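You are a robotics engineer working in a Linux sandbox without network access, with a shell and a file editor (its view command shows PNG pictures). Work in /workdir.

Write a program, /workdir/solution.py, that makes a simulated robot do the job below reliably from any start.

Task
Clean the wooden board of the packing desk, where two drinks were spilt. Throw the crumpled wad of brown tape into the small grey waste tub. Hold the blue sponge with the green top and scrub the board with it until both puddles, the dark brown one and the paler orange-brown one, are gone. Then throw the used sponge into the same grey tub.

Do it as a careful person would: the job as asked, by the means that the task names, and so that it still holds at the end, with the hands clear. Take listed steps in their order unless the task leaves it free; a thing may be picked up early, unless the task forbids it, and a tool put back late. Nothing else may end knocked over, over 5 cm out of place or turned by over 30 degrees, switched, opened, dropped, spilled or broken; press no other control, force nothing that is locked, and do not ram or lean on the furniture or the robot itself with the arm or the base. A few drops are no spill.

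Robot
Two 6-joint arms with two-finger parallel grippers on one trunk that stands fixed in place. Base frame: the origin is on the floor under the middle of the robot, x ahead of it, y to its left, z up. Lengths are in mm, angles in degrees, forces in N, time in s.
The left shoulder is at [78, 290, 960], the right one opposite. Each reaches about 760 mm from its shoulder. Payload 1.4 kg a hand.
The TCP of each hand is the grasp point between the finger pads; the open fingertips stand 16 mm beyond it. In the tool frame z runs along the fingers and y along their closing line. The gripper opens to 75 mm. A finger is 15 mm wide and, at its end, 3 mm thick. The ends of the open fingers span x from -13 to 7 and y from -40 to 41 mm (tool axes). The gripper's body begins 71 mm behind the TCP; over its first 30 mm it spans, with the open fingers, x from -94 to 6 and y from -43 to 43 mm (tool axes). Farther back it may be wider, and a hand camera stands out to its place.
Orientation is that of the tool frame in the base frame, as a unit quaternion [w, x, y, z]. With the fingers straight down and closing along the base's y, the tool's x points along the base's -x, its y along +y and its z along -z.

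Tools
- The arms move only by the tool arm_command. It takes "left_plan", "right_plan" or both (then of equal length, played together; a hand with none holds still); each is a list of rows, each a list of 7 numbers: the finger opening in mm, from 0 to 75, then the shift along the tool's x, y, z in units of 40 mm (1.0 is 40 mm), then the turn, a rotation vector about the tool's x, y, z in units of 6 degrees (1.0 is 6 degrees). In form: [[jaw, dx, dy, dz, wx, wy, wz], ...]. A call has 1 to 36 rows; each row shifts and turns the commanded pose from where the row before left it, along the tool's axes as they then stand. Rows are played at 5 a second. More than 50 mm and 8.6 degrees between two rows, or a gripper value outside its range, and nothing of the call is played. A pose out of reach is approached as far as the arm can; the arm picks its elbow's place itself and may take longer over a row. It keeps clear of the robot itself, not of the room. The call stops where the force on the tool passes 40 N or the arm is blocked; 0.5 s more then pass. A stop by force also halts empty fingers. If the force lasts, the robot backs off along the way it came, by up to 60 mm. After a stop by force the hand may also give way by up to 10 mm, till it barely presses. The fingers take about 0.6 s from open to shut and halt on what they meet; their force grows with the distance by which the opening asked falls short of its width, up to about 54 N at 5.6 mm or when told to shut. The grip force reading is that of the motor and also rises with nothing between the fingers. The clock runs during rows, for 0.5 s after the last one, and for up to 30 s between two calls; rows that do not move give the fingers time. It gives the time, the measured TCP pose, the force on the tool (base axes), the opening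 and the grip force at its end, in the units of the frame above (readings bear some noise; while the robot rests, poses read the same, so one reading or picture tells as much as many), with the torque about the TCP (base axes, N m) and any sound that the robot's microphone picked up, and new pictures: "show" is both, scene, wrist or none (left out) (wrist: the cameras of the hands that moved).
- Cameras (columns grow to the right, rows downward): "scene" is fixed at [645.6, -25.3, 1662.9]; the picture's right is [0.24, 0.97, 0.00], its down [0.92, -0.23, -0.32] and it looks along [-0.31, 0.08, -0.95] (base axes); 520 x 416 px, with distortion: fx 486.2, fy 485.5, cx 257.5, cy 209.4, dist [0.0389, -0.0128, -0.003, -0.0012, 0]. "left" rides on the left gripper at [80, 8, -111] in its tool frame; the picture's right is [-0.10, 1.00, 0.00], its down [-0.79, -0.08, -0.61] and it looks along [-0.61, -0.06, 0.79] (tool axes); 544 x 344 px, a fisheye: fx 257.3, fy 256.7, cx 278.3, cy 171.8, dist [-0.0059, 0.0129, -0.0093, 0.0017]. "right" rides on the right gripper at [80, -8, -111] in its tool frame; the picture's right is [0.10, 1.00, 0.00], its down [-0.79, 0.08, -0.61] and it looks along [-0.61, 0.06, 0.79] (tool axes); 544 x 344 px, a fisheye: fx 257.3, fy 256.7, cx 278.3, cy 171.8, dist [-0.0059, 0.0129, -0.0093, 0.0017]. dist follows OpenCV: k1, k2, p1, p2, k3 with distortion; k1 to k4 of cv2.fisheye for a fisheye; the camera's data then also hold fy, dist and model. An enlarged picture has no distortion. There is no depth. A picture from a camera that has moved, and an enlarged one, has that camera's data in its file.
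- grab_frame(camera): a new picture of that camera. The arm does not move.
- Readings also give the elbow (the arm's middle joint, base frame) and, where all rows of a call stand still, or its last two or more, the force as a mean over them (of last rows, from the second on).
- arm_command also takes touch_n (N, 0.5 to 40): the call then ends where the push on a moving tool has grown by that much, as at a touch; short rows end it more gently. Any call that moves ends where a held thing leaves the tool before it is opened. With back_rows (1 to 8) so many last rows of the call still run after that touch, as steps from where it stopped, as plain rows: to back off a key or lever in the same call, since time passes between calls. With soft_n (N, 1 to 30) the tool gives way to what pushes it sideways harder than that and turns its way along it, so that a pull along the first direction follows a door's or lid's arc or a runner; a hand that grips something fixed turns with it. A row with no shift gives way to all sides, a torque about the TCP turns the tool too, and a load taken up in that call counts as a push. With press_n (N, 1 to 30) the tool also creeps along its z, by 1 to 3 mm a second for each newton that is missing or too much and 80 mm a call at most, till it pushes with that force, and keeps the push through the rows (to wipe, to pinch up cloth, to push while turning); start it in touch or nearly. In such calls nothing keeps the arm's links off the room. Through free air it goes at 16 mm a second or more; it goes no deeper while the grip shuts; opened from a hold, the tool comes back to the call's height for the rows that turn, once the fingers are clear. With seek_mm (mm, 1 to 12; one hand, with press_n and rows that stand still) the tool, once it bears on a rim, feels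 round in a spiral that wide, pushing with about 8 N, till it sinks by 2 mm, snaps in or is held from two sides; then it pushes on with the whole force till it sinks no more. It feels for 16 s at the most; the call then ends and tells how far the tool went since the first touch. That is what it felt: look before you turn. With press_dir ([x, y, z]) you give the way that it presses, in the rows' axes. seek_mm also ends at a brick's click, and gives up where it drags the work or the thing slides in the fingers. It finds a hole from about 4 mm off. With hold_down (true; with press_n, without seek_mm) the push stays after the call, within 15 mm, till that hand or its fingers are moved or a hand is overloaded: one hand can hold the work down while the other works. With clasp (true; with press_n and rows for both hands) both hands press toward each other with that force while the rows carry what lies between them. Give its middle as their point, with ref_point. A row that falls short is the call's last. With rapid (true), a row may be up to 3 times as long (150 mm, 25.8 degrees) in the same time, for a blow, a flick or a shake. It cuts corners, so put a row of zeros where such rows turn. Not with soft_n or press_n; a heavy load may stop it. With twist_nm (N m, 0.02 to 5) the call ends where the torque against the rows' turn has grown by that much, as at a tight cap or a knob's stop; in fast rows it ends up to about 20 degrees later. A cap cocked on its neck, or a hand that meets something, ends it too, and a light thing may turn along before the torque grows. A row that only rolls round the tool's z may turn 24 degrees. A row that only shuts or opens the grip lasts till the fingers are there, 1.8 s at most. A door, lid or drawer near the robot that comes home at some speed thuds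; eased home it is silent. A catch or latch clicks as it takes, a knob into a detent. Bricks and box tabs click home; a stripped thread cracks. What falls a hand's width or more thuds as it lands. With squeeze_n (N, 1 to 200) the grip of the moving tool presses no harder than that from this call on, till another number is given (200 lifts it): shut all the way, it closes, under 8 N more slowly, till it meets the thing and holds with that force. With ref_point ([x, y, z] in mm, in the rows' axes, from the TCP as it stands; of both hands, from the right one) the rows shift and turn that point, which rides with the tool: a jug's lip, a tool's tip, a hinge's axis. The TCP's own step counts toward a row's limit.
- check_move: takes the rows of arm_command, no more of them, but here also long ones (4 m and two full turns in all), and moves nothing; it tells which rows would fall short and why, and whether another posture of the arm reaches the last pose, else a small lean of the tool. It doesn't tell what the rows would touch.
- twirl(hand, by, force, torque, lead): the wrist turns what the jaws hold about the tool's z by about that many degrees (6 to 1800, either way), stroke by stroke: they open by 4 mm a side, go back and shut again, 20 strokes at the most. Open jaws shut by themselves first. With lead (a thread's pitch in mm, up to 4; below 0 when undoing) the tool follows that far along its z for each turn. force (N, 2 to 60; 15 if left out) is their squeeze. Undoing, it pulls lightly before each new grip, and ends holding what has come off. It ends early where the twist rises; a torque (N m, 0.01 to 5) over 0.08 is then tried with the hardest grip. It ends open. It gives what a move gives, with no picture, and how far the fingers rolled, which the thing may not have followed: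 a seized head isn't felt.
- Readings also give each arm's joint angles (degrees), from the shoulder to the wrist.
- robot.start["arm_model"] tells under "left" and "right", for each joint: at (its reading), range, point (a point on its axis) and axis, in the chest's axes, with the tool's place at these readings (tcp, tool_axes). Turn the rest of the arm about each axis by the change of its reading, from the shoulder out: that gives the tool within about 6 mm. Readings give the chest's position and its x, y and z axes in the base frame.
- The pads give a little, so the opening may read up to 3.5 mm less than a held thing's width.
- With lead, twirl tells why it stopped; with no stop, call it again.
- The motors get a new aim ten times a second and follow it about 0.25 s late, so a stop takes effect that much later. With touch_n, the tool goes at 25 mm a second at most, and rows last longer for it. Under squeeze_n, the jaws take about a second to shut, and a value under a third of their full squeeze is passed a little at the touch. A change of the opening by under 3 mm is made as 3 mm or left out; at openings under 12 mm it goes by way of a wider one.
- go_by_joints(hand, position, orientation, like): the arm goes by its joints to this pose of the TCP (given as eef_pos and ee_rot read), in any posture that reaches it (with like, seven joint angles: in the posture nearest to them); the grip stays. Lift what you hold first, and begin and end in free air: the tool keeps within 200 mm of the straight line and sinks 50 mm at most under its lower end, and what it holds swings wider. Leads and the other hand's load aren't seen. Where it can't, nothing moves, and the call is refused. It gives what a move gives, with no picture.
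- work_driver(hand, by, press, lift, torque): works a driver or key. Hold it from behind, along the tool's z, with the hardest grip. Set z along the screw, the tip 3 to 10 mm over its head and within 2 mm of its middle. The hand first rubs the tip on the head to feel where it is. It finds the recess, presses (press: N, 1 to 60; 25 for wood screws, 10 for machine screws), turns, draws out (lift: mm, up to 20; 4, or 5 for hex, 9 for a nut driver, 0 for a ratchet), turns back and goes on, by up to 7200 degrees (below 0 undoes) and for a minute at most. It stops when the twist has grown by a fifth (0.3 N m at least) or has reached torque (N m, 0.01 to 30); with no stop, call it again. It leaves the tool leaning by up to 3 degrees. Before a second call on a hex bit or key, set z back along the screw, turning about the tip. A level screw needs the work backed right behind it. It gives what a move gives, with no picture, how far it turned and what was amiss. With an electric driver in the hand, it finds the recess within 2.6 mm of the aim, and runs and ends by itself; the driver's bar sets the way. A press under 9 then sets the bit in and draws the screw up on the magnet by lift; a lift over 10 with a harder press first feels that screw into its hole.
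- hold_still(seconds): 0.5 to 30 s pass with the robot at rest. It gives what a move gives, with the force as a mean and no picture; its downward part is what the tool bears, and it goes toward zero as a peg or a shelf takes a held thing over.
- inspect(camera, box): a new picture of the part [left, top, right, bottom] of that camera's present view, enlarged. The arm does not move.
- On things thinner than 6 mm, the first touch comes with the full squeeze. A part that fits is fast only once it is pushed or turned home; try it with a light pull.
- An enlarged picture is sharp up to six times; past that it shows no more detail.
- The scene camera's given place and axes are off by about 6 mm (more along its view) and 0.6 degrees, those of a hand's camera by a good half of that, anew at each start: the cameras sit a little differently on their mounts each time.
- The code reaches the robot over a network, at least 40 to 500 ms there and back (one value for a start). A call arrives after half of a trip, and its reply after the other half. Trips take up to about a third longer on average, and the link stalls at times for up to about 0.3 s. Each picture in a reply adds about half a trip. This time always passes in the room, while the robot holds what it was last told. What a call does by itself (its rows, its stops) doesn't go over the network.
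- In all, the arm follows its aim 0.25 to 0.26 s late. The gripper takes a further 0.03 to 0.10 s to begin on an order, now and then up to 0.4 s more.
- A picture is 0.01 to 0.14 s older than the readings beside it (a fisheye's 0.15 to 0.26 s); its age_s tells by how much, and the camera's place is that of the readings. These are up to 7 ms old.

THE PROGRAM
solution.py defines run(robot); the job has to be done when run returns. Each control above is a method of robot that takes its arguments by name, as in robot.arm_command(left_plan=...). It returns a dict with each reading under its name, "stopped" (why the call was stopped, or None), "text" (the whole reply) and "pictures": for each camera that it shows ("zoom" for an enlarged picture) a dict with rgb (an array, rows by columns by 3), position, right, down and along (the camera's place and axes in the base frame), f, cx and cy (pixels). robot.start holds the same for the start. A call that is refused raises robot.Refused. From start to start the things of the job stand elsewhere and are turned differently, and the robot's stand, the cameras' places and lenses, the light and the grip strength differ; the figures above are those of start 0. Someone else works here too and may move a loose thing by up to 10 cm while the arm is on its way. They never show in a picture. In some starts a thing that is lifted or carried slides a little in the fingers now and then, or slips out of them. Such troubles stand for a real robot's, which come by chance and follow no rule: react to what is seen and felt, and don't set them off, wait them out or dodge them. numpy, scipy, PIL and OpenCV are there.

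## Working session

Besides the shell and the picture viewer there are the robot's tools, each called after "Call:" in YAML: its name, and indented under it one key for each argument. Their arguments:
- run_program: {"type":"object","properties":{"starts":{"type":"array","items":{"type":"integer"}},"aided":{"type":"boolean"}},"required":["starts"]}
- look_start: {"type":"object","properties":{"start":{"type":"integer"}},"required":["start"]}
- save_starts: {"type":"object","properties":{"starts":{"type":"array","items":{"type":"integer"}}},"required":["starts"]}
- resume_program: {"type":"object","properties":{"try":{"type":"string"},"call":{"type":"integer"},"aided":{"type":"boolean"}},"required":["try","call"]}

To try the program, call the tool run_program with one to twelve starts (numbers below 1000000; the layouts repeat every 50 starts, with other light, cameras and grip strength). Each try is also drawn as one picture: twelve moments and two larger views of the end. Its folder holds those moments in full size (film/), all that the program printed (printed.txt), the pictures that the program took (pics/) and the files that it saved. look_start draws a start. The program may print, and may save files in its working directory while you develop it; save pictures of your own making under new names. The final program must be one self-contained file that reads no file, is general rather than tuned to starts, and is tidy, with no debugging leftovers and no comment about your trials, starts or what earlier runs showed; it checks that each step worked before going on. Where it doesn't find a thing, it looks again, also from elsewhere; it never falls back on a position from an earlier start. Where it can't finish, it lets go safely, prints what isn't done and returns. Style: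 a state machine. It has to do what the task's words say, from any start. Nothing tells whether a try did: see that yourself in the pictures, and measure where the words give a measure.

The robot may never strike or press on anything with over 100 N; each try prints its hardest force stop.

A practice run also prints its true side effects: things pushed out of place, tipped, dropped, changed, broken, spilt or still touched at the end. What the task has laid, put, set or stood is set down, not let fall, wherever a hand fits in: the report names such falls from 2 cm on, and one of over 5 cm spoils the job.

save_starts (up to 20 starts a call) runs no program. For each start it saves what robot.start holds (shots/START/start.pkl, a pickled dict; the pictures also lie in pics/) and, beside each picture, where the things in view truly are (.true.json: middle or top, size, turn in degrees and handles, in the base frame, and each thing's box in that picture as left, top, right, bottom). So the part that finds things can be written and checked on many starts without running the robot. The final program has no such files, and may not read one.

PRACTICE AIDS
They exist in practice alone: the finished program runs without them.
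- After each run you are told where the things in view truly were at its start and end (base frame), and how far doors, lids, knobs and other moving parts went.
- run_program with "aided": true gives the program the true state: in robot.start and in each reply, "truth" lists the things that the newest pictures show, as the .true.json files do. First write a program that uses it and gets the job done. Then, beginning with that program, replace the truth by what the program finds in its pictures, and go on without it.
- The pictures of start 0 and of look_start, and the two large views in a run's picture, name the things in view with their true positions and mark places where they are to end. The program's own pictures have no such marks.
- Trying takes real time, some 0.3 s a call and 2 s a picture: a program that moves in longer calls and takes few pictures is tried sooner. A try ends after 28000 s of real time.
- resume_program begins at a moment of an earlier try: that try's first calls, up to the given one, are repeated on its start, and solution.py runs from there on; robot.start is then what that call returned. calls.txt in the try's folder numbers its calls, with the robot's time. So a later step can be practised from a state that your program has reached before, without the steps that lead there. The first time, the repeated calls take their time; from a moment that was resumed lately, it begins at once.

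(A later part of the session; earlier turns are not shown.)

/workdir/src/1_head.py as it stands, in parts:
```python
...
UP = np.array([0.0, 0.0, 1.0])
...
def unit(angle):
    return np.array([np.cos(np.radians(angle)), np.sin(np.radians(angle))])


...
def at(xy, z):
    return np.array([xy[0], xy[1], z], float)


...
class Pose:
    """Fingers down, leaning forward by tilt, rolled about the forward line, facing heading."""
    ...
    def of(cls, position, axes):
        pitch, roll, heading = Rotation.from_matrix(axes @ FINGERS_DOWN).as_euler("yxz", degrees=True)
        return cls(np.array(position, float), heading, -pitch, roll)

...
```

View /workdir/view/a.png

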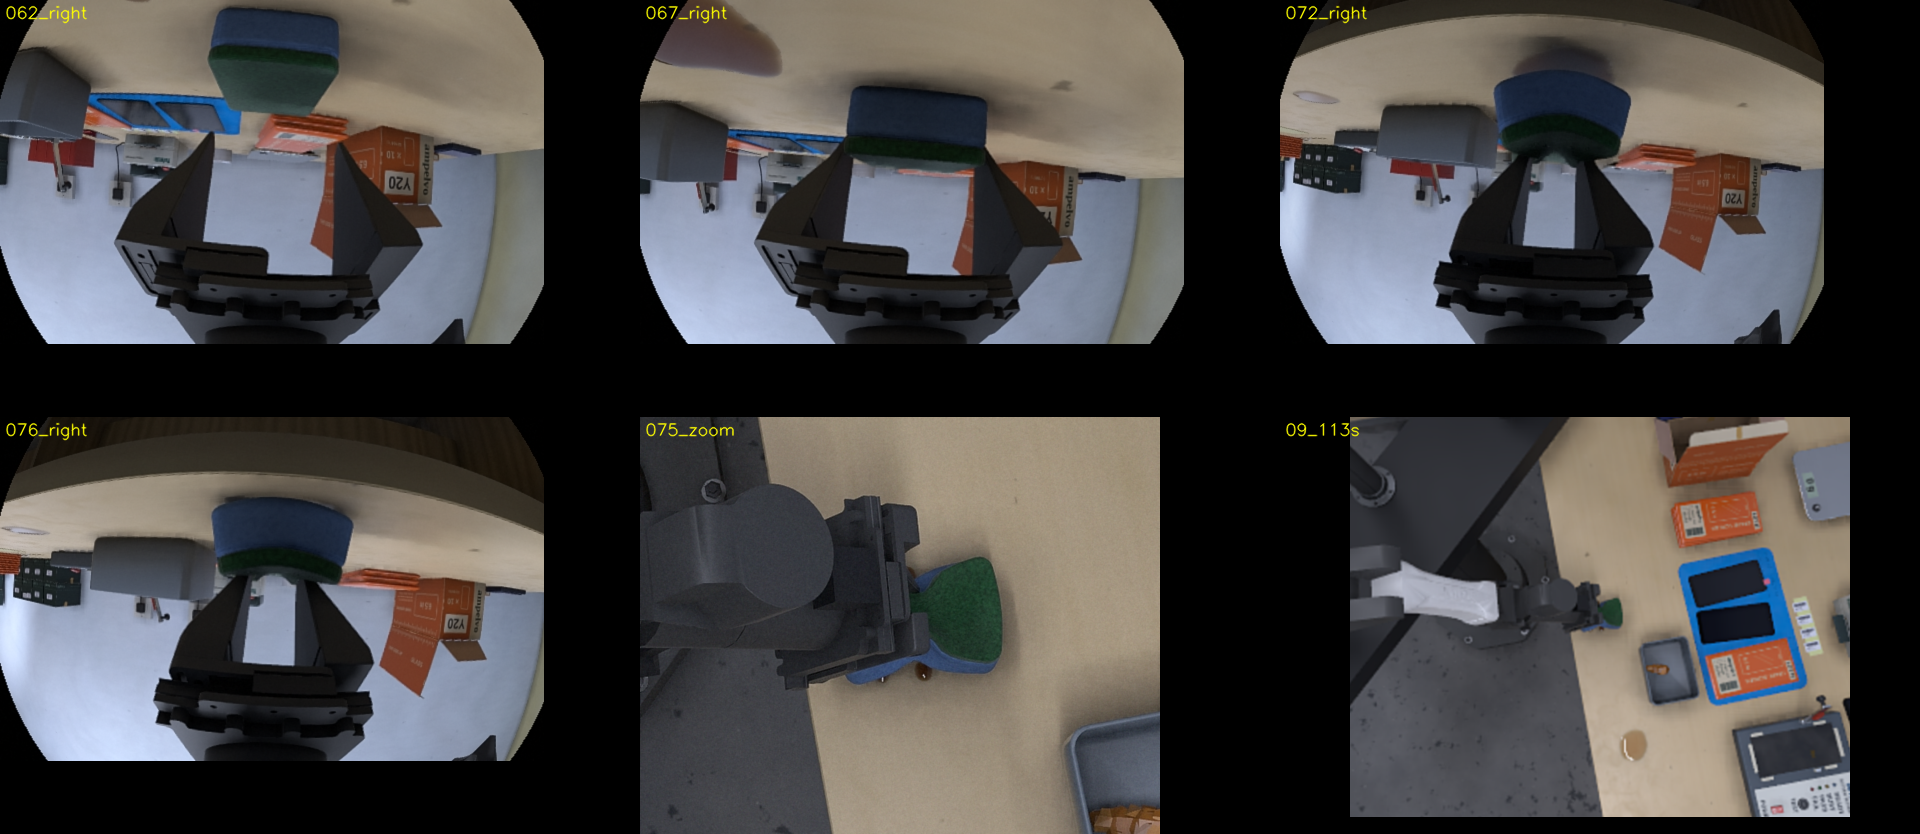

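```bash
cd /workdir; cat src/1_head.py > solution.py; cat >> solution.py <<'EOF'
np.set_printoptions(precision=1,suppress=True,linewidth=200)
def run(robot):
    def P(r):
        w,x,y,z=r['right_ee_rot'];return Pose.of(r['right_eef_pos'],Rotation.from_quat([x,y,z,w]).as_matrix())
    p=P(robot.start);R=p.axes;down=(R.T@-UP).tolist()
    def go(tag,ds,**k):
        r=robot.arm_command(right_plan=[[0,*(R.T@np.array(d,float)/40).tolist(),0,0,0] for d in ds],**k)
        q=P(r);print(tag,q.position,q.angles,r['right_force'],r['right_moment'],r['right_joint angles'],r['stopped']);return r
    Z=[0,0,0];pr=dict(press_n=5,press_dir=down)
    go('still',[Z])
    r=go('touch',[Z]*16,**pr);print(r['text'])
    go('still',[Z]*3)
    go('press',[Z]*16,**pr)
    go('press1',[Z]*1,**pr)
    go('press1',[Z]*1,**pr)
    a=at(unit(p.heading+90)*10,0);f=at(unit(p.heading)*10,0)
    go('side',[a,a,-a,-a,-a,-a,a,a]*2,**pr)
    r=go('fore',[f,f,-f,-f,-f,-f,f,f]*2,**pr);print(r['text'])
    go('still',[Z]*3)
    go('side plain',[a,a,-a,-a,-a,-a,a,a]*2)
    go('fore plain',[f,f,-f,-f,-f,-f,f,f]*2)
    go('up',[[0,0,10]]*5)
EOF
```

```text
(no output)
```

Call:
resume_program:
  try: "runs/012_start4"
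  call: 55

```text
start 4: the program ran to its end; ended at 140 s after 12 calls; force stops 0; side effects: sponge is still touched; picture: runs/013_start4/film.png
truly, at the start (base frame, mm): tape wad middle [581.0, -93.0, 760.0], turned -143.0 degrees; desk waste tub middle [658.0, 36.0, 780.0], turned 45.0 degrees; sponge middle [535.0, 200.0, 766.0]; near dust flap of the y-series carton middle [383.0, 419.0, 867.0], turned to 142.0 degrees (shut 0.0, open 150.0); y-series carton tuck flap middle [507.0, 452.0, 957.0], turned to 18.0 degrees (shut 4.0, open 90.0); y-series carton lid middle [508.0, 451.0, 904.0], turned to 100.0 degrees (shut 0.0, open 175.0)
truly, at the end (base frame, mm): tape wad middle [639.0, 29.0, 764.0], turned -154.0 degrees; desk waste tub middle [658.0, 36.0, 780.0], turned 45.0 degrees; sponge middle [481.0, 61.0, 771.0]; near dust flap of the y-series carton middle [383.0, 419.0, 867.0], turned to 142.0 degrees (shut 0.0, open 150.0); y-series carton tuck flap middle [507.0, 452.0, 957.0], turned to 18.0 degrees (shut 4.0, open 90.0); y-series carton lid middle [508.0, 451.0, 904.0], turned to 100.0 degrees (shut 0.0, open 175.0); filmed phone screen middle [665.0, 276.0, 754.0], turned -41.0 degrees; protective film middle [667.0, 278.0, 756.0], its own corners [[587.0, 239.0, 756.0], [639.0, 194.0, 756.0], [742.0, 313.0, 756.0], [690.0, 358.0, 756.0]], 100% lying open; bare phone screen middle [726.0, 210.0, 754.0], turned -48.0 degrees; tuck-top y-series carton middle [466.0, 495.0, 801.0], turned -47.0 degrees; silicone work mat middle [739.0, 216.0, 751.0], turned -44.0 degrees; ink pad middle [318.0, 559.0, 756.0], turned -45.0 degrees; lot k pouch middle [561.0, 382.0, 754.0]; lot k pouch middle [562.0, 384.0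, 763.0]; far dust flap of the y-series carton middle [548.0, 573.0, 867.0], turned to 142.0 degrees (shut 0.0, open 150.0); lot k pouch middle [563.0, 385.0, 772.0]
truly, parts that move: near dust flap of the y-series carton turns from 0 (shut) to 150 (open) degrees: 142 at the start, 142 to 142 on the way, 142 at the end; y-series carton tuck flap turns from 4 (shut) to 90 (open) degrees: 18 at the start, 18 to 18 on the way, 18 at the end; y-series carton lid turns from 0 (shut) to 175 (open) degrees: 100 at the start, 100 to 100 on the way, 100 at the end; far dust flap of the y-series carton turns from 0 (shut) to 150 (open) degrees: 142 at the start, 142 to 142 on the way, 142 at the end; contact bar turns from 0 (shut) to 110 (open) degrees: 110 at the start, 110 to 110 on the way, 110 at the end
14, 0.852, 0.142]
right_force: [-3.6, -1.4, 5.7]
right_mean force: [-1.52, -0.86, 3.6]
right_moment: [-0.03, 0.03, 0.03]
right_grip_width: 27.0
right_grip_force: 10.3
right_joint angles: [40.2, 45.0, 0.0, 106.1, -20.6, 90.1, -0.3]
right_elbow: [217.9, -167.0, 1147.0]
right joints allow a turn about the tool's z of: [120.0, -120.0]
chest position: [0.0, 0.1, 960.0]
chest axes: [[1.0, 0.0, 0.0001], [0.0, 1.0, 0.0], [-0.0001, 0.0, 1.0]]
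still [466.9  42.9 772. ] [40.3 49.6 -0.3] [-2.6, -2.1, 5.2] [-0.05, 0.05, -0.01] [40.2, 45.0, 0.0, 106.1, -20.6, 90.2, -0.3] None
press [470.6  46.2 767.6] [40.1 51.1 -0.4] [-4.7, -3.8, 7.1] [-0.07, 0.05, 0.0] [40.2, 46.4, 0.0, 106.0, -23.5, 90.2, -0.3] None
press1 [471.1  46.6 767.4] [40.2 51.3 -0.4] [-5.9, -4.5, 7.5] [-0.02, 0.04, 0.01] [40.2, 46.5, 0.0, 106.0, -23.8, 90.2, -0.3] None
press1 [471.1  46.7 767.4] [40.2 51.3 -0.4] [-5.9, -3.7, 8.1] [-0.03, 0.05, 0.03] [40.2, 46.5, 0.0, 106.0, -23.8, 90.2, -0.3] None
side [475.5  50.2 766.3] [40.7 52.6  0.2] [-5.1, -3.9, 7.6] [-0.03, 0.05, 0.02] [39.9, 47.5, 0.0, 105.5, -25.6, 89.1, -0.3] None
fore [490.3  61.8 764.8] [40.4 57.6 -0.2] [-4.7, -3.5, 8.2] [0.04, -0.05, 0.06] [40.0, 50.8, 0.0, 104.2, -32.6, 89.8, -0.3] None
time_s: 128.8
left_eef_pos: [301.3, 391.3, 1027.8]
left_ee_rot: [0.156, -0.173, 0.972, 0.029]
left_force: [-1.3, 0.5, -1.3]
left_moment: [0.01, 0.01, 0.04]
left_grip_width: 75.0
left_grip_force: 0.0
left_joint angles: [-20.7, -9.3, 0.0, 101.8, 69.3, 90.0, -0.4]
left_elbow: [39.0, 292.2, 1221.1]
right_eef_pos: [490.3, 61.8, 764.8]
right_ee_rot: [0.453, -0.303, 0.822, 0.165]
right_force: [-4.7, -3.5, 8.2]
right_moment: [0.04, -0.05, 0.06]
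right_grip_width: 27.2
right_grip_force: 11.4
right_joint angles: [40.0, 50.8, 0.0, 104.2, -32.6, 89.8, -0.3]
right_elbow: [231.9, -156.2, 1127.2]
right joints allow a turn about the tool's z of: [120.0, -120.0]
chest position: [0.0, 0.1, 960.0]
chest axes: [[1.0, 0.0, 0.0002], [0.0, 1.0, 0.0], [-0.0002, 0.0, 1.0]]
still [490.3  61.8 764.8] [40.4 57.6 -0.2] [-3.7, -4.4, 8.1] [0.09, -0.02, 0.11] [40.0, 50.8, 0.0, 104.2, -32.6, 89.8, -0.3] None
side plain [491.6  62.9 763.9] [40.3 57.5 -0.1] [-1.3, -2.5, 7.5] [0.02, 0.02, 0.08] [40.0, 51.1, 0.0, 103.6, -32.4, 89.7, -0.3] None
fore plain [491.5  61.7 766.5] [40.2 58.  -0.3] [-2.1, -2.7, 6.2] [0.04, -0.02, 0.0] [39.9, 50.6, 0.0, 104.3, -33.0, 89.9, -0.3] None
up [473.8  47.4 775.4] [40.3 51.5 -0.2] [2.2, 2.6, -0.8] [0.06, -0.05, 0.02] [40.0, 45.6, 0.0, 105.5, -22.5, 89.9, -0.3] None
```

```bash
cd /workdir && ls && wc -l src/*.py && cat dev/build.sh && cat src/1_head.py src/2_vision.py
```

```text
__pycache__
dev
pics
runs
shots
solution.py
src
start0
view
  146 src/1_head.py
  361 src/2_vision.py
  261 src/3_arm.py
  159 src/4_plan.py
  251 src/5_job.py
   38 src/9_debug.py
 1216 total
cd /workdir/src; cat 1_head.py 2_vision.py 3_arm.py 4_plan.py 5_job.py > ../solution.py
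[ "$1" = final ] || cat 9_debug.py >> ../solution.py
python3 -m py_compile ../solution.py
"""Clean the packing desk: bin the tape wad, scrub both puddles away, bin the sponge.

A state machine (see Job.run).  The scene camera finds the things and checks the
result of each step; the hand cameras guide the last centimetres.  Lengths are in
mm and angles in degrees, in the robot's base frame, unless a name says otherwise.
"""
from dataclasses import dataclass, replace
from itertools import product

import cv2
import numpy as np
from scipy.optimize import least_squares
from scipy.spatial.transform import Rotation

BOARD_Z = 750.0
WORK_AREA = (200.0, 860.0, -380.0, 440.0)    # x and y limits of what the arms can reach
UP = np.array([0.0, 0.0, 1.0])


# --------------------------------------------------------------------------- geometry

def unit(angle):
    return np.array([np.cos(np.radians(angle)), np.sin(np.radians(angle))])


def bearing(vector):
    return float(np.degrees(np.arctan2(vector[1], vector[0])))


def wrap(angle, period=360.0):
    return (angle + period / 2) % period - period / 2


def at(xy, z):
    return np.array([xy[0], xy[1], z], float)


FINGERS_DOWN = np.diag([-1.0, 1.0, -1.0])


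@dataclass
class Pose:
    """Fingers down, leaning forward by tilt, rolled about the forward line, facing heading."""
    position: np.ndarray
    heading: float
    tilt: float
    roll: float = 0.0

    @classmethod
    def of(cls, position, axes):
        pitch, roll, heading = Rotation.from_matrix(axes @ FINGERS_DOWN).as_euler("yxz", degrees=True)
        return cls(np.array(position, float), heading, -pitch, roll)

    @property
    def angles(self):
        return np.array([self.heading, self.tilt, self.roll], float)

    @property
    def axes(self):
        lean = Rotation.from_euler("yxz", [-self.tilt, self.roll, self.heading], degrees=True)
        return lean.as_matrix() @ FINGERS_DOWN

    @property
    def xy(self):
        return self.position[:2]

    @property
    def z(self):
        return self.position[2]

    def at_height(self, z):
        return replace(self, position=at(self.xy, z))

    def over(self, xy):
        return replace(self, position=at(xy, self.z))

    def shifted(self, offset):
        return replace(self, position=self.position + offset)

    def toward(self, other, share):
        return Pose(self.position + share * (other.position - self.position),
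                    *(self.angles + share * (other.angles - self.angles)))

    def carry(self, tool_points):
        """Points of the tool frame in the base frame."""
        return self.position + tool_points @ self.axes.T

    def in_tool(self, points):
        return (points - self.position) @ self.axes


@dataclass
class Box:
    """A thing that stands on the board, as an upright box with rounded corners."""
    xy: np.ndarray
    yaw: float              # of the long side
    length: float
    width: float
    height: float
    corner: float
    profile: tuple = ((0, 0), (1, 0))     # (share of the height, inset of the outline there)
    foot: float = BOARD_Z

    @property
    def middle(self):
        return at(self.xy, self.foot + self.height / 2)

    @property
    def top(self):
        return self.foot + self.height

    @property
    def axes(self):
        return np.array([unit(self.yaw), unit(self.yaw + 90)])

    def shifted(self, offset):
        return replace(self, xy=self.xy + offset[:2], foot=self.foot + offset[2])

    def surface(self):
        """Points whose hull is the thing."""
        angles = np.radians([quarter + a for quarter in (0, 90, 180, 270) for a in (1, 30, 60, 89)])
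        outward = np.column_stack([np.cos(angles), np.sin(angles)])
        inner = np.sign(outward) * (np.array([self.length, self.width]) / 2 - self.corner)
        return np.vstack([
            np.column_stack([self.xy + (inner + (self.corner - inset) * outward) @ self.axes,
                             np.full(len(angles), self.foot + share * self.height)])
            for share, inset in self.profile])

    def outline_distance(self, points):
        """Signed distance to the outline as seen from above; negative inside."""
        local = np.abs((np.asarray(points)[..., :2] - self.xy) @ self.axes.T)
        beyond = local - (np.array([self.length, self.width]) / 2 - self.corner)
        return (np.linalg.norm(np.maximum(beyond, 0), axis=-1)
                + np.minimum(beyond.max(axis=-1), 0) - self.corner)

    def distance(self, points):
        side = self.outline_distance(points)
        above = np.asarray(points)[..., 2] - self.top
        return (np.hypot(np.maximum(side, 0), np.maximum(above, 0))
                + np.minimum(np.maximum(side, above), 0))


TUB = Box(np.zeros(2), 0.0, 130.0, 100.0, 60.0, 14.0, ((0, 5), (1, 0)))
SPONGE = Box(np.zeros(2), 0.0, 90.0, 60.0, 32.0, 8.0)
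GREEN_LAYER = replace(SPONGE, height=8.0, foot=SPONGE.top - 8.0)
WAD = Box(np.zeros(2), 0.0, 50.0, 26.0, 20.0, 12.0, ((0, 10), (0.5, 0), (1, 10)))


# ----------------------------------------------------------------------------- vision

def fisheye_radius(picture, angle):
    return angle * np.polyval([*picture["dist"][3::-1], 1.0], angle ** 2)


def project(picture, points):
    """Columns and rows at which a picture shows these points."""
    offset = np.asarray(points, float) - picture["position"]
    x, y, z = (offset @ np.asarray(picture[axis]) for axis in ("right", "down", "along"))
    if picture.get("model") == "fisheye":
        radius = np.hypot(x, y) + 1e-9
        scale = fisheye_radius(picture, np.minimum(np.arctan2(radius, z), 1.5)) / radius
        u, v = x * scale, y * scale
    else:
        u, v = x / np.maximum(z, 1e-3), y / np.maximum(z, 1e-3)
        if picture.get("dist") is not None:
            k1, k2, p1, p2, k3 = picture["dist"]
            r2 = np.minimum(u * u + v * v, 1.5)
            scale = np.polyval([k3, k2, k1, 1.0], r2)
            u, v = (u * scale + 2 * p1 * u * v + p2 * (r2 + 2 * u * u),
                    v * scale + 2 * p2 * u * v + p1 * (r2 + 2 * v * v))
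    return picture["cx"] + picture["f"] * u, picture["cy"] + picture.get("fy", picture["f"]) * v


def around(xy, reach):
    return xy[0] - reach, xy[0] + reach, xy[1] - reach, xy[1] + reach


def hull_distance(corners, points):
    """Signed distance of points in a plane to the hull of the corners; negative inside."""
    hull = corners[cv2.convexHull(corners.astype("f4"), returnPoints=False).ravel()]
    normals = (np.roll(hull, -1, axis=0) - hull)[:, ::-1] * [1, -1]
    normals /= np.linalg.norm(normals, axis=1, keepdims=True) + 1e-9
    return (points @ normals.T - (hull * normals).sum(axis=1)).max(axis=1)


@dataclass
class Fit:
    box: Box
    misfit: float       # mean distance between the outline that was seen and the box's
    upright: np.ndarray     # the direction in which the box is seen to stand

    @property
    def lean(self):
        return float(np.degrees(np.arccos(min(1.0, self.upright[2]))))


class View:
    """A grid of sight lines from one camera, with colours told relative to the wood's."""
    HEIGHT_PLAY = 0.0       # how far the board's height and slope, as seen, may be off
    LEAN_PLAY = 0.0

    def __init__(self, camera, rays, rgb, seen, cell):
        self.camera, self.rays, self.rgb, self.seen, self.cell = camera, rays, rgb, seen, cell
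        log = np.log(rgb + 4)
        colour = np.dstack([log[..., 0] - log[..., 1], log[..., 1] - log[..., 2], log[..., 1]])
        self.red, self.yellow, self.light = np.moveaxis(colour - self._wood_colour(colour), 2, 0)
        self.glare = rgb[..., 0] > 250
        warmth = self.red + self.yellow
        self.brown = np.where(seen, warmth + 0.3 * np.minimum(self.light, 0), 0)
        self.wood = seen & (self.light > -0.9) & (np.abs(self.red) < 0.13) & (
            (np.abs(warmth) < 0.2) | self.glare & (warmth < 0))
        self.dark = self.light < -1.25
        self.green = (seen & (self.yellow - self.red > 0.1) & (self.red < -0.2) & (self.yellow > -0.22)
                      & (self.light < -0.1))
        self.grey = (seen & (warmth + 0.15 * self.light < -0.22) & ~self.glare
                     & (self.red > -0.45) & (self.yellow > -0.55))

    def _wood_colour(self, colour):
        """The commonest colour among the light, warm pixels below the camera."""
        red, yellow, light = np.moveaxis(colour, 2, 0)
        likely = (self.seen & (self.rays[..., 2] < -0.1) & (self.rgb[..., 0] < 250) & (light > 4.1)
                  & (red > -0.06) & (red < 0.3) & (yellow > -0.03) & (yellow < 0.45)
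                  & (red + yellow > 0.04))
        if likely.sum() < 50:
            return np.array([0.08, 0.12, 5.1])
        samples = colour[likely]
        return np.median(samples[samples[:, 2] > np.percentile(samples[:, 2], 80) - 0.35], axis=0)

    def _morph(self, mask, operation, size):
        n = 2 * max(1, round(size / self.cell / 2)) + 1
        disc = cv2.getStructuringElement(cv2.MORPH_ELLIPSE, (n, n))
        return cv2.morphologyEx(mask.astype("u1"), operation, disc) > 0

    def opened(self, mask, size):
        return self._morph(mask, cv2.MORPH_OPEN, size)

    def closed(self, mask, size):
        return self._morph(mask, cv2.MORPH_CLOSE, size)

    def grown(self, mask, margin):
        return self._morph(mask, cv2.MORPH_DILATE, 2 * margin)

    @staticmethod
    def filled(mask):
        outlines = cv2.findContours(mask.astype("u1"), cv2.RETR_EXTERNAL, cv2.CHAIN_APPROX_NONE)[0]
        return cv2.drawContours(np.zeros(mask.shape, "u1"), outlines, -1, 1, cv2.FILLED) > 0

    def _polygon(self, cells):
        corners = cv2.convexHull(np.round(cells[:, ::-1]).astype("i4"))
        return cv2.fillConvexPoly(np.zeros(self.seen.shape, "u1"), corners, 1) > 0

    def hull(self, mask):
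        return self._polygon(np.argwhere(mask))

    def silhouette(self, points):
        return self._polygon(self.cells_of(points))

    def patches(self, mask, least_area):
        """The mask's connected patches, largest first."""
        _, labels, stats, _ = cv2.connectedComponentsWithStats(mask.astype("u1"))
        areas = stats[1:, cv2.CC_STAT_AREA] * self.cell ** 2
        return [labels == k + 1 for k in np.argsort(-areas) if areas[k] >= least_area]

    def meets(self, rays, z):
        """Where these sight lines pass the height z."""
        falls = np.minimum(rays[..., 2:], -0.02)
        return self.camera[:2] + rays[..., :2] * (z - self.camera[2]) / falls

    def outline(self, patch, hidden):
        """The sight lines along a patch's edge, but for where something may hide more of it."""
        known = cv2.erode((self.seen & ~hidden).astype("u1"), np.ones((7, 7), "u1"), borderValue=0)
        patch = self.filled(patch)
        inner = cv2.erode(patch.astype("u1"), cv2.getStructuringElement(cv2.MORPH_CROSS, (3, 3)))
        return self.rays[patch & (inner == 0) & (known > 0)]

    def fit(self, rays, guesses):
        """Move a box, from the best of these guesses, until the sight lines graze it."""
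        if len(rays) < 20:
            return None
        rays = rays[::max(1, len(rays) // 150)]
        sight = rays.mean(axis=0) / np.linalg.norm(rays.mean(axis=0))
        plane = np.linalg.svd(sight[None])[2][1:].T
        distance = np.linalg.norm(guesses[0].middle - self.camera)

        def flat(directions):
            return distance * (directions @ plane) / np.maximum(directions @ sight, 0.05)[:, None]

        def turn(p):
            return Rotation.from_euler("zxy", [p[2], *(self.LEAN_PLAY * p[4:])], degrees=True)

        def misses(p, guess, surface):
            middle = guess.middle + [p[0], p[1], self.HEIGHT_PLAY * p[3]]
            return hull_distance(flat(turn(p).apply(surface) + middle - self.camera), targets) + self.cell / 2

        def errors(p, guess, surface):
            """Edges well outside the box hardly count: they may be those of other things."""
            miss = misses(p, guess, surface) / 1.5
            miss = np.where(miss > 0, miss / np.hypot(1, miss / 2), np.arcsinh(miss))
            return np.append(6 * miss / np.sqrt(len(rays)), p / [25, 25, 12, 1, 1, 1])

        targets = flat(rays)
        shapes = [(guess, guess.surface() - guess.middle) for guess in guesses]
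        results = [least_squares(errors, np.zeros(6), args=shape, max_nfev=40, x_scale=[5, 5, 5, 1, 1, 1])
                   for shape in shapes]
        best = int(np.argmin([result.cost for result in results]))
        p, guess = results[best].x, guesses[best]
        box = replace(guess, xy=guess.xy + p[:2], yaw=guess.yaw + p[2], foot=guess.foot + self.HEIGHT_PLAY * p[3])
        return Fit(box, float(np.minimum(np.abs(misses(p, *shapes[best])), 10).mean()), turn(p).apply(UP))

    def fit_patch(self, patch, shape, hidden, turns=(0, 45, 90, 135)):
        """The shape fitted to a patch; None if too little of the patch's edge is in sight."""
        rays = self.outline(patch, hidden)
        if len(rays) * self.cell < 0.8 * (shape.length + shape.width):
            return None
        xy = self.meets(self.rays[patch].mean(axis=0), shape.middle[2])
        return self.fit(rays, [replace(shape, xy=xy, yaw=shape.yaw + turn) for turn in turns])


def best_fit(fits, tolerance):
    return min((fit for fit in fits if fit and fit.misfit < tolerance), key=lambda fit: fit.misfit, default=None)


def sponge_under(layer):
    return replace(SPONGE, xy=layer.xy, yaw=layer.yaw, foot=layer.top - SPONGE.height)


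@dataclass
class Patch:
    """A brown patch on the board."""
    points: np.ndarray
    area: float
    strength: float

    @property
    def xy(self):
        return self.points.mean(axis=0)

    @property
    def axes(self):
        """Its narrow and its long direction, as columns."""
        return np.linalg.eigh(np.cov(self.points.T))[1]

    @property
    def width(self):
        return np.ptp(self.points @ self.axes[:, 0])


class Map(View):
    """A picture from well above, laid flat on the board."""

    def __init__(self, picture, area=WORK_AREA, cell=1.5):
        self.origin = np.array([area[0], area[2]], float)
        x, y = np.meshgrid(np.arange(area[0], area[1], cell), np.arange(area[2], area[3], cell),
                           indexing="ij")
        self.xy = np.dstack([x, y])
        places = np.dstack([x, y, np.full_like(x, BOARD_Z)])
        u, v = project(picture, places)
        rows, columns = picture["rgb"].shape[:2]
        seen = (u > 1) & (u < columns - 2) & (v > 1) & (v < rows - 2)
        if picture.get("model") == "fisheye":
            seen &= np.hypot(u - picture["cx"], v - picture["cy"]) < picture["f"]
        rgb = cv2.remap(cv2.GaussianBlur(picture["rgb"].astype("f4"), (0, 0), 0.6),
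                        u.astype("f4"), v.astype("f4"), cv2.INTER_LINEAR)
        camera = np.asarray(picture["position"], float)
        rays = (places - camera) / np.linalg.norm(places - camera, axis=2, keepdims=True)
        super().__init__(camera, rays, rgb, seen, cell)
        self.board = self._board()

    def _board(self):
        """The convex outline of the wood, and so of the board with all that stands on it."""
        patches = self.patches(self.opened(self.wood, 14), 1500)
        if not patches:
            return np.zeros_like(self.seen)
        return self.hull(np.any([p for p in patches if p.sum() > 0.2 * patches[0].sum()], axis=0))

    def cells_of(self, points):
        return (self.meets(points - self.camera, BOARD_Z) - self.origin) / self.cell

    def sample(self, layer, places):
        cells = np.round((np.asarray(places)[..., :2] - self.origin) / self.cell).astype(int)
        cells = np.clip(cells, 0, np.array(layer.shape[:2]) - 1)
        return layer[cells[..., 0], cells[..., 1]]

    def depth_in(self, mask):
        """For each cell, how far inside the mask it lies."""
        padded = np.pad(mask.astype("u1"), 1)
        return cv2.distanceTransform(padded, cv2.DIST_L2, 5)[1:-1, 1:-1] * self.cell

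    def find_tub(self):
        grey = self.board & self.grey
        lit = self.opened(grey & (self.light > -0.9), 20)
        grey &= (self.light > -1.5) | self.grown(lit, 25)
        patches = [patch for patch in self.patches(self.opened(self.closed(grey, 4), 20), 10000)
                   if lit[patch].mean() > 0.1]
        fit = best_fit([self.fit_patch(patch, TUB, ~self.board) for patch in patches[:4]], 3.5)
        return fit and fit.box

    def find_sponge(self):
        """The sponge, found by its green layer."""
        patches = self.patches(self.opened(self.closed(self.green, 4), 8), 2500)
        fit = best_fit([self.fit_patch(patch, GREEN_LAYER, ~self.seen) for patch in patches[:4]], 3.0)
        return fit and sponge_under(fit.box)

    def packaging(self):
        """The red-orange cartons and pouches, with their labels."""
        orange = self.seen & (self.red > 0.33) & (self.red > self.yellow + 0.04)
        hulls = [self.hull(patch) for patch in self.patches(self.closed(orange, 8), 700)]
        return np.any(hulls + [np.zeros_like(orange)], axis=0)

    def against_wood(self, layer, reach=35):
        """A layer less the level that it has on the clean wood nearby."""
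        weight = self.opened(self.wood & (np.abs(self.brown) < 0.15), 8).astype("f4")

        def blur(values):
            return cv2.GaussianBlur(values.astype("f4"), (0, 0), reach / self.cell)

        for _ in range(3):
            difference = layer - blur(layer * weight) / (blur(weight) + 1e-3)
            spread = np.median(np.abs(difference[weight > 0])) if weight.any() else 0
            weight = weight * (np.abs(difference) < 0.01 + 5 * spread)
        return difference

    def brown_patches(self):
        """Brown patches with wood around them: the puddles and the wad."""
        brown, light = self.against_wood(self.brown), self.against_wood(self.light)
        usable = (self.seen & self.grown(self.board, 6) & (light > -1.7)
                  & ~self.grown(self.packaging(), 8))
        tinted = usable & (brown > 0.075) & (self.red > -0.02)
        glint = usable & (light > 0.17) & self.grown(tinted, 20)
        mask = self.closed(tinted, 4) | self.closed(glint | tinted & self.grown(glint, 12), 12)
        found = []
        for patch in self.patches(self.opened(self.filled(mask), 6), 150):
            ring = self.grown(patch, 14) & ~self.grown(patch, 5) & self.seen
            coloured = patch & tinted
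            if (self.wood[ring].mean() > 0.35 and coloured.sum() > 0.08 * patch.sum()
                    and np.median((self.red - self.yellow)[coloured]) < 0.08):
                found.append(Patch(self.xy[patch], patch.sum() * self.cell ** 2,
                                   float(np.percentile(brown[coloured], 90))))
        return found

    def wad_among(self, patches):
        for patch in patches:
            if patch.strength > 0.33 and 350 < patch.area < 1700 and patch.width < 42:
                xy = self.meets(at(patch.xy, BOARD_Z) - self.camera, WAD.middle[2])
                return replace(WAD, xy=xy, yaw=bearing(patch.axes[:, 1]))
        return None


class CloseUp(View):
    """A hand camera's picture of what is near the fingers."""
    HEIGHT_PLAY = 10.0
    LEAN_PLAY = 4.0

    def __init__(self, picture, in_the_way):
        self.picture = picture
        rows, columns = np.indices(picture["rgb"].shape[:2])
        x, y = (columns - picture["cx"]) / picture["f"], (rows - picture["cy"]) / picture["fy"]
        radius = np.hypot(x, y) + 1e-9
        table = np.linspace(0, 1.5, 300)
        angle = np.interp(radius, fisheye_radius(picture, table), table)
        rays = (np.dstack([x * np.sin(angle) / radius, y * np.sin(angle) / radius, np.cos(angle)])
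                @ np.array([picture["right"], picture["down"], picture["along"]]))
        super().__init__(np.asarray(picture["position"], float), rays,
                         cv2.GaussianBlur(picture["rgb"].astype("f4"), (0, 0), 1.0), radius < 1.0, 0.6)
        self.hidden = self.grown(np.any([self.silhouette(part) for part in in_the_way], axis=0), 1.5)

    def cells_of(self, points):
        return np.column_stack(project(self.picture, points)[::-1])

    def _patches_at(self, mask, box, reach, least_area):
        zone = self.grown(self.silhouette(box.surface()), reach / 2)
        mask = self.opened(self.closed(mask & ~self.hidden, 3), 3)
        return [patch for patch in self.patches(mask, least_area) if zone[patch].any()]

    def find_wad(self, expected, reach):
        """The brown patch of the wad's size that lies nearest to where it is expected."""
        found = []
        for patch in self._patches_at(self.seen & (self.red > 0.12), expected, reach, 100):
            places = self.meets(self.rays[patch], expected.middle[2])
            wad = replace(expected, xy=self.meets(self.rays[patch].mean(axis=0), expected.middle[2]),
                          yaw=bearing(Patch(places, 0, 0).axes[:, 1]))
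            size = patch.sum() / self.silhouette(wad.surface()).sum()
            self.size = size
            if 0.3 < size < 1.8 and np.linalg.norm(wad.xy - expected.xy) < reach:
                found.append(wad)
        return min(found, key=lambda wad: np.linalg.norm(wad.xy - expected.xy), default=None)

    def find_sponge(self, expected, reach):
        layer = replace(GREEN_LAYER, xy=expected.xy, yaw=expected.yaw, foot=expected.top - GREEN_LAYER.height)
        fits = [self.fit_patch(patch, layer, self.hidden, (0, -20, 20))
                for patch in self._patches_at(self.green, layer, reach, 200)]
        self.fits = fits
        fit = best_fit([fit for fit in fits if fit and fit.lean < 12
                        and np.linalg.norm(fit.box.middle - layer.middle) < reach], 1.5)
        return fit and replace(fit, box=sponge_under(fit.box))

    def find_tub(self, expected, reach):
        """The tub, found by the edges that it shows against the wood."""
        wood = self.opened(self.wood, 2)
        zone = self.grown(self.silhouette(expected.surface()), reach)
        grey = self.opened(self.grey & zone & ~self.hidden, 6)
        edge = grey & self.grown(wood, 1.2) & ~self.grown(self.hidden, 4)
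        edge &= np.linalg.norm(self.meets(self.rays, BOARD_Z) - expected.xy, axis=2) < 220
        fit = self.fit(self.rays[edge], [expected.shifted(at(15 * unit(angle), 0)) for angle in (0, 90, 180, 270)])
        self.fits = [fit]
        self.dbg = edge
        return fit and fit.box
```

```bash
cd /workdir && cat src/3_arm.py
```

```text
# -------------------------------------------------------------------------------- arms

OPEN = 75.0
CAMERA_ON_TOOL = np.array([80.0, 0.0, -111.0])
MAX_ROWS = 36
EMPTY_WIDTH = 6.0


def gripper_points(opening):
    """Points on the outside of the tapered fingers, the body and the camera (tool frame)."""
    points = []
    for share in np.linspace(0, 1, 9):
        for x in np.linspace(7, -13 - 60 * share, 4):
            points += [(x, side * (opening / 2 + 3 + 18 * share), 16 - 80 * share) for side in (-1, 1)]
    points += [(x, y, -71) for x in (6, -44, -94) for y in (-58, 0, 58)]
    points += [CAMERA_ON_TOOL + (x, y, z) for x in (-13, 13) for y in (-22, 22) for z in (-13, 13)]
    return np.array(points, float)


def finger_points(opening, side):
    """Corners of one finger (tool frame)."""
    corners = np.array([(7, 0, 16), (7, 3, 16), (-10, 0, 11), (7, 0, -64), (7, 24, -64), (-64, 0, -64)], float)
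    return (corners + [0, opening / 2, 0]) * [1, side, 1]


def tip_depth(pose, opening):
    """How far the lowest fingertip is below the grasp point."""
    tips = np.array([(x, y, 16.0) for x in (-13, 7) for y in (-opening / 2, opening / 2)])
    return -float((tips @ pose.axes.T)[:, 2].min())


class Kinematics:
    """Tells which poses an arm reaches with its elbow bent and its joints off their ends."""
    JOINTS = [0, 1, 3, 4, 5, 6]

    def __init__(self, start, side):
        model = start["arm_model"][side]
        chest_axes, chest = np.array(start["chest axes"]).T, np.array(start["chest position"])
        self.rest = np.radians(model["at"])[self.JOINTS]
        self.limits = np.radians(np.array(model["range"])[self.JOINTS] + [4, -4])
        self.limits[2, 0] = np.radians(30)
        self.pivots = np.array(model["point"])[self.JOINTS] @ chest_axes.T + chest
        self.spins = np.array(model["axis"])[self.JOINTS] @ chest_axes.T
        self.spins /= np.linalg.norm(self.spins, axis=1)[:, None]
        self.tcp = chest_axes @ np.array(model["tcp"]) + chest
        self.tool = chest_axes @ np.array(model["tool_axes"]).T
        self.base = self.pivots[0, :2]

    def forward(self, joints):
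        """TCP, tool axes, joint axes and joint places for rows of joint angles (radians)."""
        turn, shift = np.tile(np.eye(3), (len(joints), 1, 1)), np.zeros((len(joints), 3))
        spins, pivots = [], []
        for spin, pivot, change in zip(self.spins, self.pivots, (joints - self.rest).T):
            spins.append(turn @ spin)
            pivots.append(turn @ pivot + shift)
            turn = turn @ Rotation.from_rotvec(np.outer(change, spin)).as_matrix()
            shift = pivots[-1] - turn @ pivot
        return turn @ self.tcp + shift, turn @ self.tool, np.stack(spins, 1), np.stack(pivots, 1)

    def solve(self, poses):
        """Joint angles for each pose, and whether they reach it."""
        positions = np.array([pose.position for pose in poses])
        angles = np.array([(-pose.tilt, pose.roll, pose.heading) for pose in poses])
        axes = Rotation.from_euler("yxz", angles, degrees=True).as_matrix() @ FINGERS_DOWN
        radial = np.arctan2(*(positions[:, :2] - self.base).T[::-1])
        joints = np.tile(np.radians([0.0, 55, 60, 55, 90, 0]), (len(poses), 1))
        joints[:, 0] = radial * np.sign(self.spins[0, 2])
        joints[:, 5] = (np.radians(angles[:, 2]) - radial) * np.sign(self.spins[5, 2])
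        for _ in range(25):
            joints = np.clip(joints, *self.limits.T)
            tcp, tool, spins, pivots = self.forward(joints)
            twist = Rotation.from_matrix(axes @ tool.transpose(0, 2, 1)).as_rotvec()
            error = np.hstack([positions - tcp, 200 * twist])
            slopes = np.concatenate([np.cross(spins, tcp[:, None] - pivots), 200 * spins], axis=2)
            step = np.linalg.solve(slopes @ slopes.transpose(0, 2, 1) + 200 * np.eye(6),
                                   slopes @ error[..., None])[..., 0]
            joints = joints + step / np.maximum(1, np.abs(step).max(axis=1, keepdims=True) / 0.4)
        return joints, np.linalg.norm(error, axis=1) < 1.0

    def reaches(self, poses):
        return self.solve(poses)[1]

    def cheapest(self, options):
        """Of (cost, poses, plan) options, the cheapest plan whose poses are all in reach."""
        options = sorted(options, key=lambda option: option[0])
        for first in range(0, len(options), 150):
            batch = options[first:first + 150]
            reached = iter(self.reaches([pose for _, poses, _ in batch for pose in poses]))
            for _, poses, plan in batch:
                if all([next(reached) for _ in poses]):
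                    return plan
        return None

    def skeleton(self, pose):
        """Points along the arm's links and the hand in this pose."""
        joints = self.solve([pose])[0]
        chain = [*self.forward(joints)[3][0, 1:], pose.position]
        return np.vstack([np.linspace(a, b, 8) for a, b in zip(chain, chain[1:])])


class CameraMount:
    """Learns how far a hand camera sits off its given place, from the open fingers' edges."""
    FINGER_EDGE = np.array([(-35, 0, -25), (-10, 0, 9), (6.5, 0, 14.5), (7, 2, 14.5),
                            (7, 6.5, -10), (7, 18, -40)])

    def __init__(self):
        steps = np.meshgrid(np.arange(-8, 8.1, 0.5), np.arange(-8, 8.1, 1), np.arange(-6, 6.1, 2))
        self.shifts = np.column_stack([step.ravel() for step in steps])    # right, down, along
        self.votes = -0.001 * (self.shifts ** 2).sum(axis=1)

    @staticmethod
    def _axes(picture):
        return np.array([picture["right"], picture["down"], picture["along"]])

    def learn(self, picture, pose, opening):
        light = cv2.GaussianBlur(np.log(picture["rgb"].sum(axis=2).astype("f4") + 30), (0, 0), 0.8)
        edge = np.vstack([np.linspace(a, b, 8, endpoint=False)
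                          for a, b in zip(self.FINGER_EDGE, self.FINGER_EDGE[1:])])
        for side in (-1, 1):
            points = pose.carry((edge + [0, opening / 2, 0]) * [1, side, 1])
            cells = np.dstack(project(picture, points - (self.shifts @ self._axes(picture))[:, None]))
            outward = side * np.gradient(cells, axis=1)[..., ::-1] * [1, -1]
            outward *= 1.5 / np.linalg.norm(outward, axis=2, keepdims=True)
            outside, inside = (cv2.remap(light, (cells + way * outward).astype("f4"), None, cv2.INTER_LINEAR)
                               for way in (1, -1))
            self.votes += np.clip(outside - inside, -0.1, 0.5).mean(axis=1)

    def corrected(self, picture):
        shift = self.shifts[np.argmax(self.votes)] @ self._axes(picture)
        return dict(picture, position=np.asarray(picture["position"]) + shift)


class Setback(Exception):
    """A step did not work out; the job goes back to looking at the desk."""


class Arm:
    """One arm, moved to poses in the base frame.

    Rows of arm_command are steps from the commanded pose, which the soft arm trails and
    which cannot be read; `aim` keeps track of it.
    """

    def __init__(self, robot, side):
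        self.robot, self.side = robot, side
        self.model = Kinematics(robot.start, side)
        self._read(robot.start)
        self.aim = self.pose
        self.opening = OPEN
        self.load = None              # points round what the hand holds, in the tool frame
        self.offset = np.zeros(3)     # from the scene camera's places to this arm's readings
        self.mount = CameraMount()
        self.mount.learn(robot.start["pictures"][side], self.pose, self.width)

    def _read(self, reply):
        w, x, y, z = reply[f"{self.side}_ee_rot"]
        self.pose = Pose.of(reply[f"{self.side}_eef_pos"], Rotation.from_quat([x, y, z, w]).as_matrix())
        self.width = reply[f"{self.side}_grip_width"]
        self.force = np.array(reply[f"{self.side}_force"])
        self.reply = reply

    def radial(self, xy):
        return bearing(xy - self.model.base)

    def distance(self, xy):
        return float(np.linalg.norm(xy - self.model.base))

    def _play(self, path, **options):
        """Play one row for each pose of the path."""
        for first in range(0, len(path), MAX_ROWS):
            rows = []
            for pose in path[first:first + MAX_ROWS]:
                axes = self.aim.axes
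                turn = Rotation.from_matrix(axes.T @ pose.axes).as_rotvec(degrees=True)
                shift = axes.T @ (pose.position - self.aim.position)
                rows.append([float(value) for value in (self.opening, *shift / 40, *turn / 6)])
                self.aim = pose
            self._read(self.robot.arm_command(**{f"{self.side}_plan": rows}, **options))
            if self.reply["stopped"]:
                self.aim = self.pose
                raise Setback(f"the {self.side} arm stopped: {self.reply['stopped']}")
            if self.load is not None and self.width < EMPTY_WIDTH:
                raise Setback(f"the {self.side} hand is empty")

    def _path(self, poses, step):
        path, last = [], self.aim
        for pose in poses:
            rows = max(np.linalg.norm(pose.position - last.position) / step,
                       np.abs(pose.angles - last.angles).sum() / 6, 1)
            rows = int(np.ceil(rows))
            path += [last.toward(pose, (row + 1) / rows) for row in range(rows)]
            last = pose
        return path

    def _aim_near_pose(self):
        """At rest the arm is never far from its aim, which corrects `aim` where rows fell short."""
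        lag = np.array([7, 7, 12])
        self.aim = Pose(self.pose.position + np.clip(self.aim.position - self.pose.position, -lag, lag),
                        *(self.pose.angles + np.clip(self.aim.angles - self.pose.angles, -1.5, 1.5)))

    def move(self, *poses, step=30):
        self._play(self._path(poses, step))
        self._aim_near_pose()

    def approach(self, pose, step=12):
        """Go to a pose nearby, making up for the lag that the last reading showed."""
        lag = self.pose.position - self.aim.position
        self.move(pose.shifted(-lag * [0.6, 0.6, 1]), step=step)

    def centre_on(self, xy, tolerance=1.5):
        """Nudge the hand along its closing line until it is over this place."""
        across = at(unit(self.aim.heading + 90), 0)
        for _ in range(4):
            miss = (xy - self.pose.xy) @ across[:2]
            if abs(miss) < tolerance:
                return
            self.move(self.aim.shifted(0.8 * miss * across))

    def sink_to(self, z, step=8):
        for _ in range(3):
            if self.pose.z - z < 1.5:
                return
            self.move(self.aim.shifted((z - self.pose.z) * UP), step=step)

    def rise_to(self, z, step=15):
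        if self.pose.z < z - 3:
            self.move(self.aim.at_height(z + 7), step=step)

    def press(self, places, newtons, step=20):
        """Bear down on the board while sliding through these places; a place repeated is a pause."""
        path = self._path([self.aim.over(xy) for xy in places], step)
        self._play(path, press_n=newtons, press_dir=(self.aim.axes.T @ -UP).tolist())
        self.aim = self.aim.at_height(self.pose.z - 10)
        self._aim_near_pose()

    def touch_down(self, newtons):
        """Creep down until the hand or its load bears on something."""
        self.press([self.aim.xy] * 16, newtons)

    def ease_off(self):
        """Stop bearing down, without lifting."""
        self.move(self.aim.at_height(self.pose.z + 6), step=6)

    def set_jaws(self, opening, squeeze=200):
        self.opening, self.load = opening, None
        self._play([self.aim] * 2, squeeze_n=squeeze)

    def picture(self):
        self._play([self.aim], show="wrist")
        picture = self.reply["pictures"][self.side]
        if self.opening > 40 and self.width > 40:
            self.mount.learn(picture, self.pose, self.width)
        return self.mount.corrected(picture)

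    def look(self):
        picture = self.picture()
        parts = [finger_points(self.width, side) for side in (-1, 1)]
        parts += [] if self.load is None else [self.load]
        return CloseUp(picture, [self.pose.carry(part) for part in parts])
```

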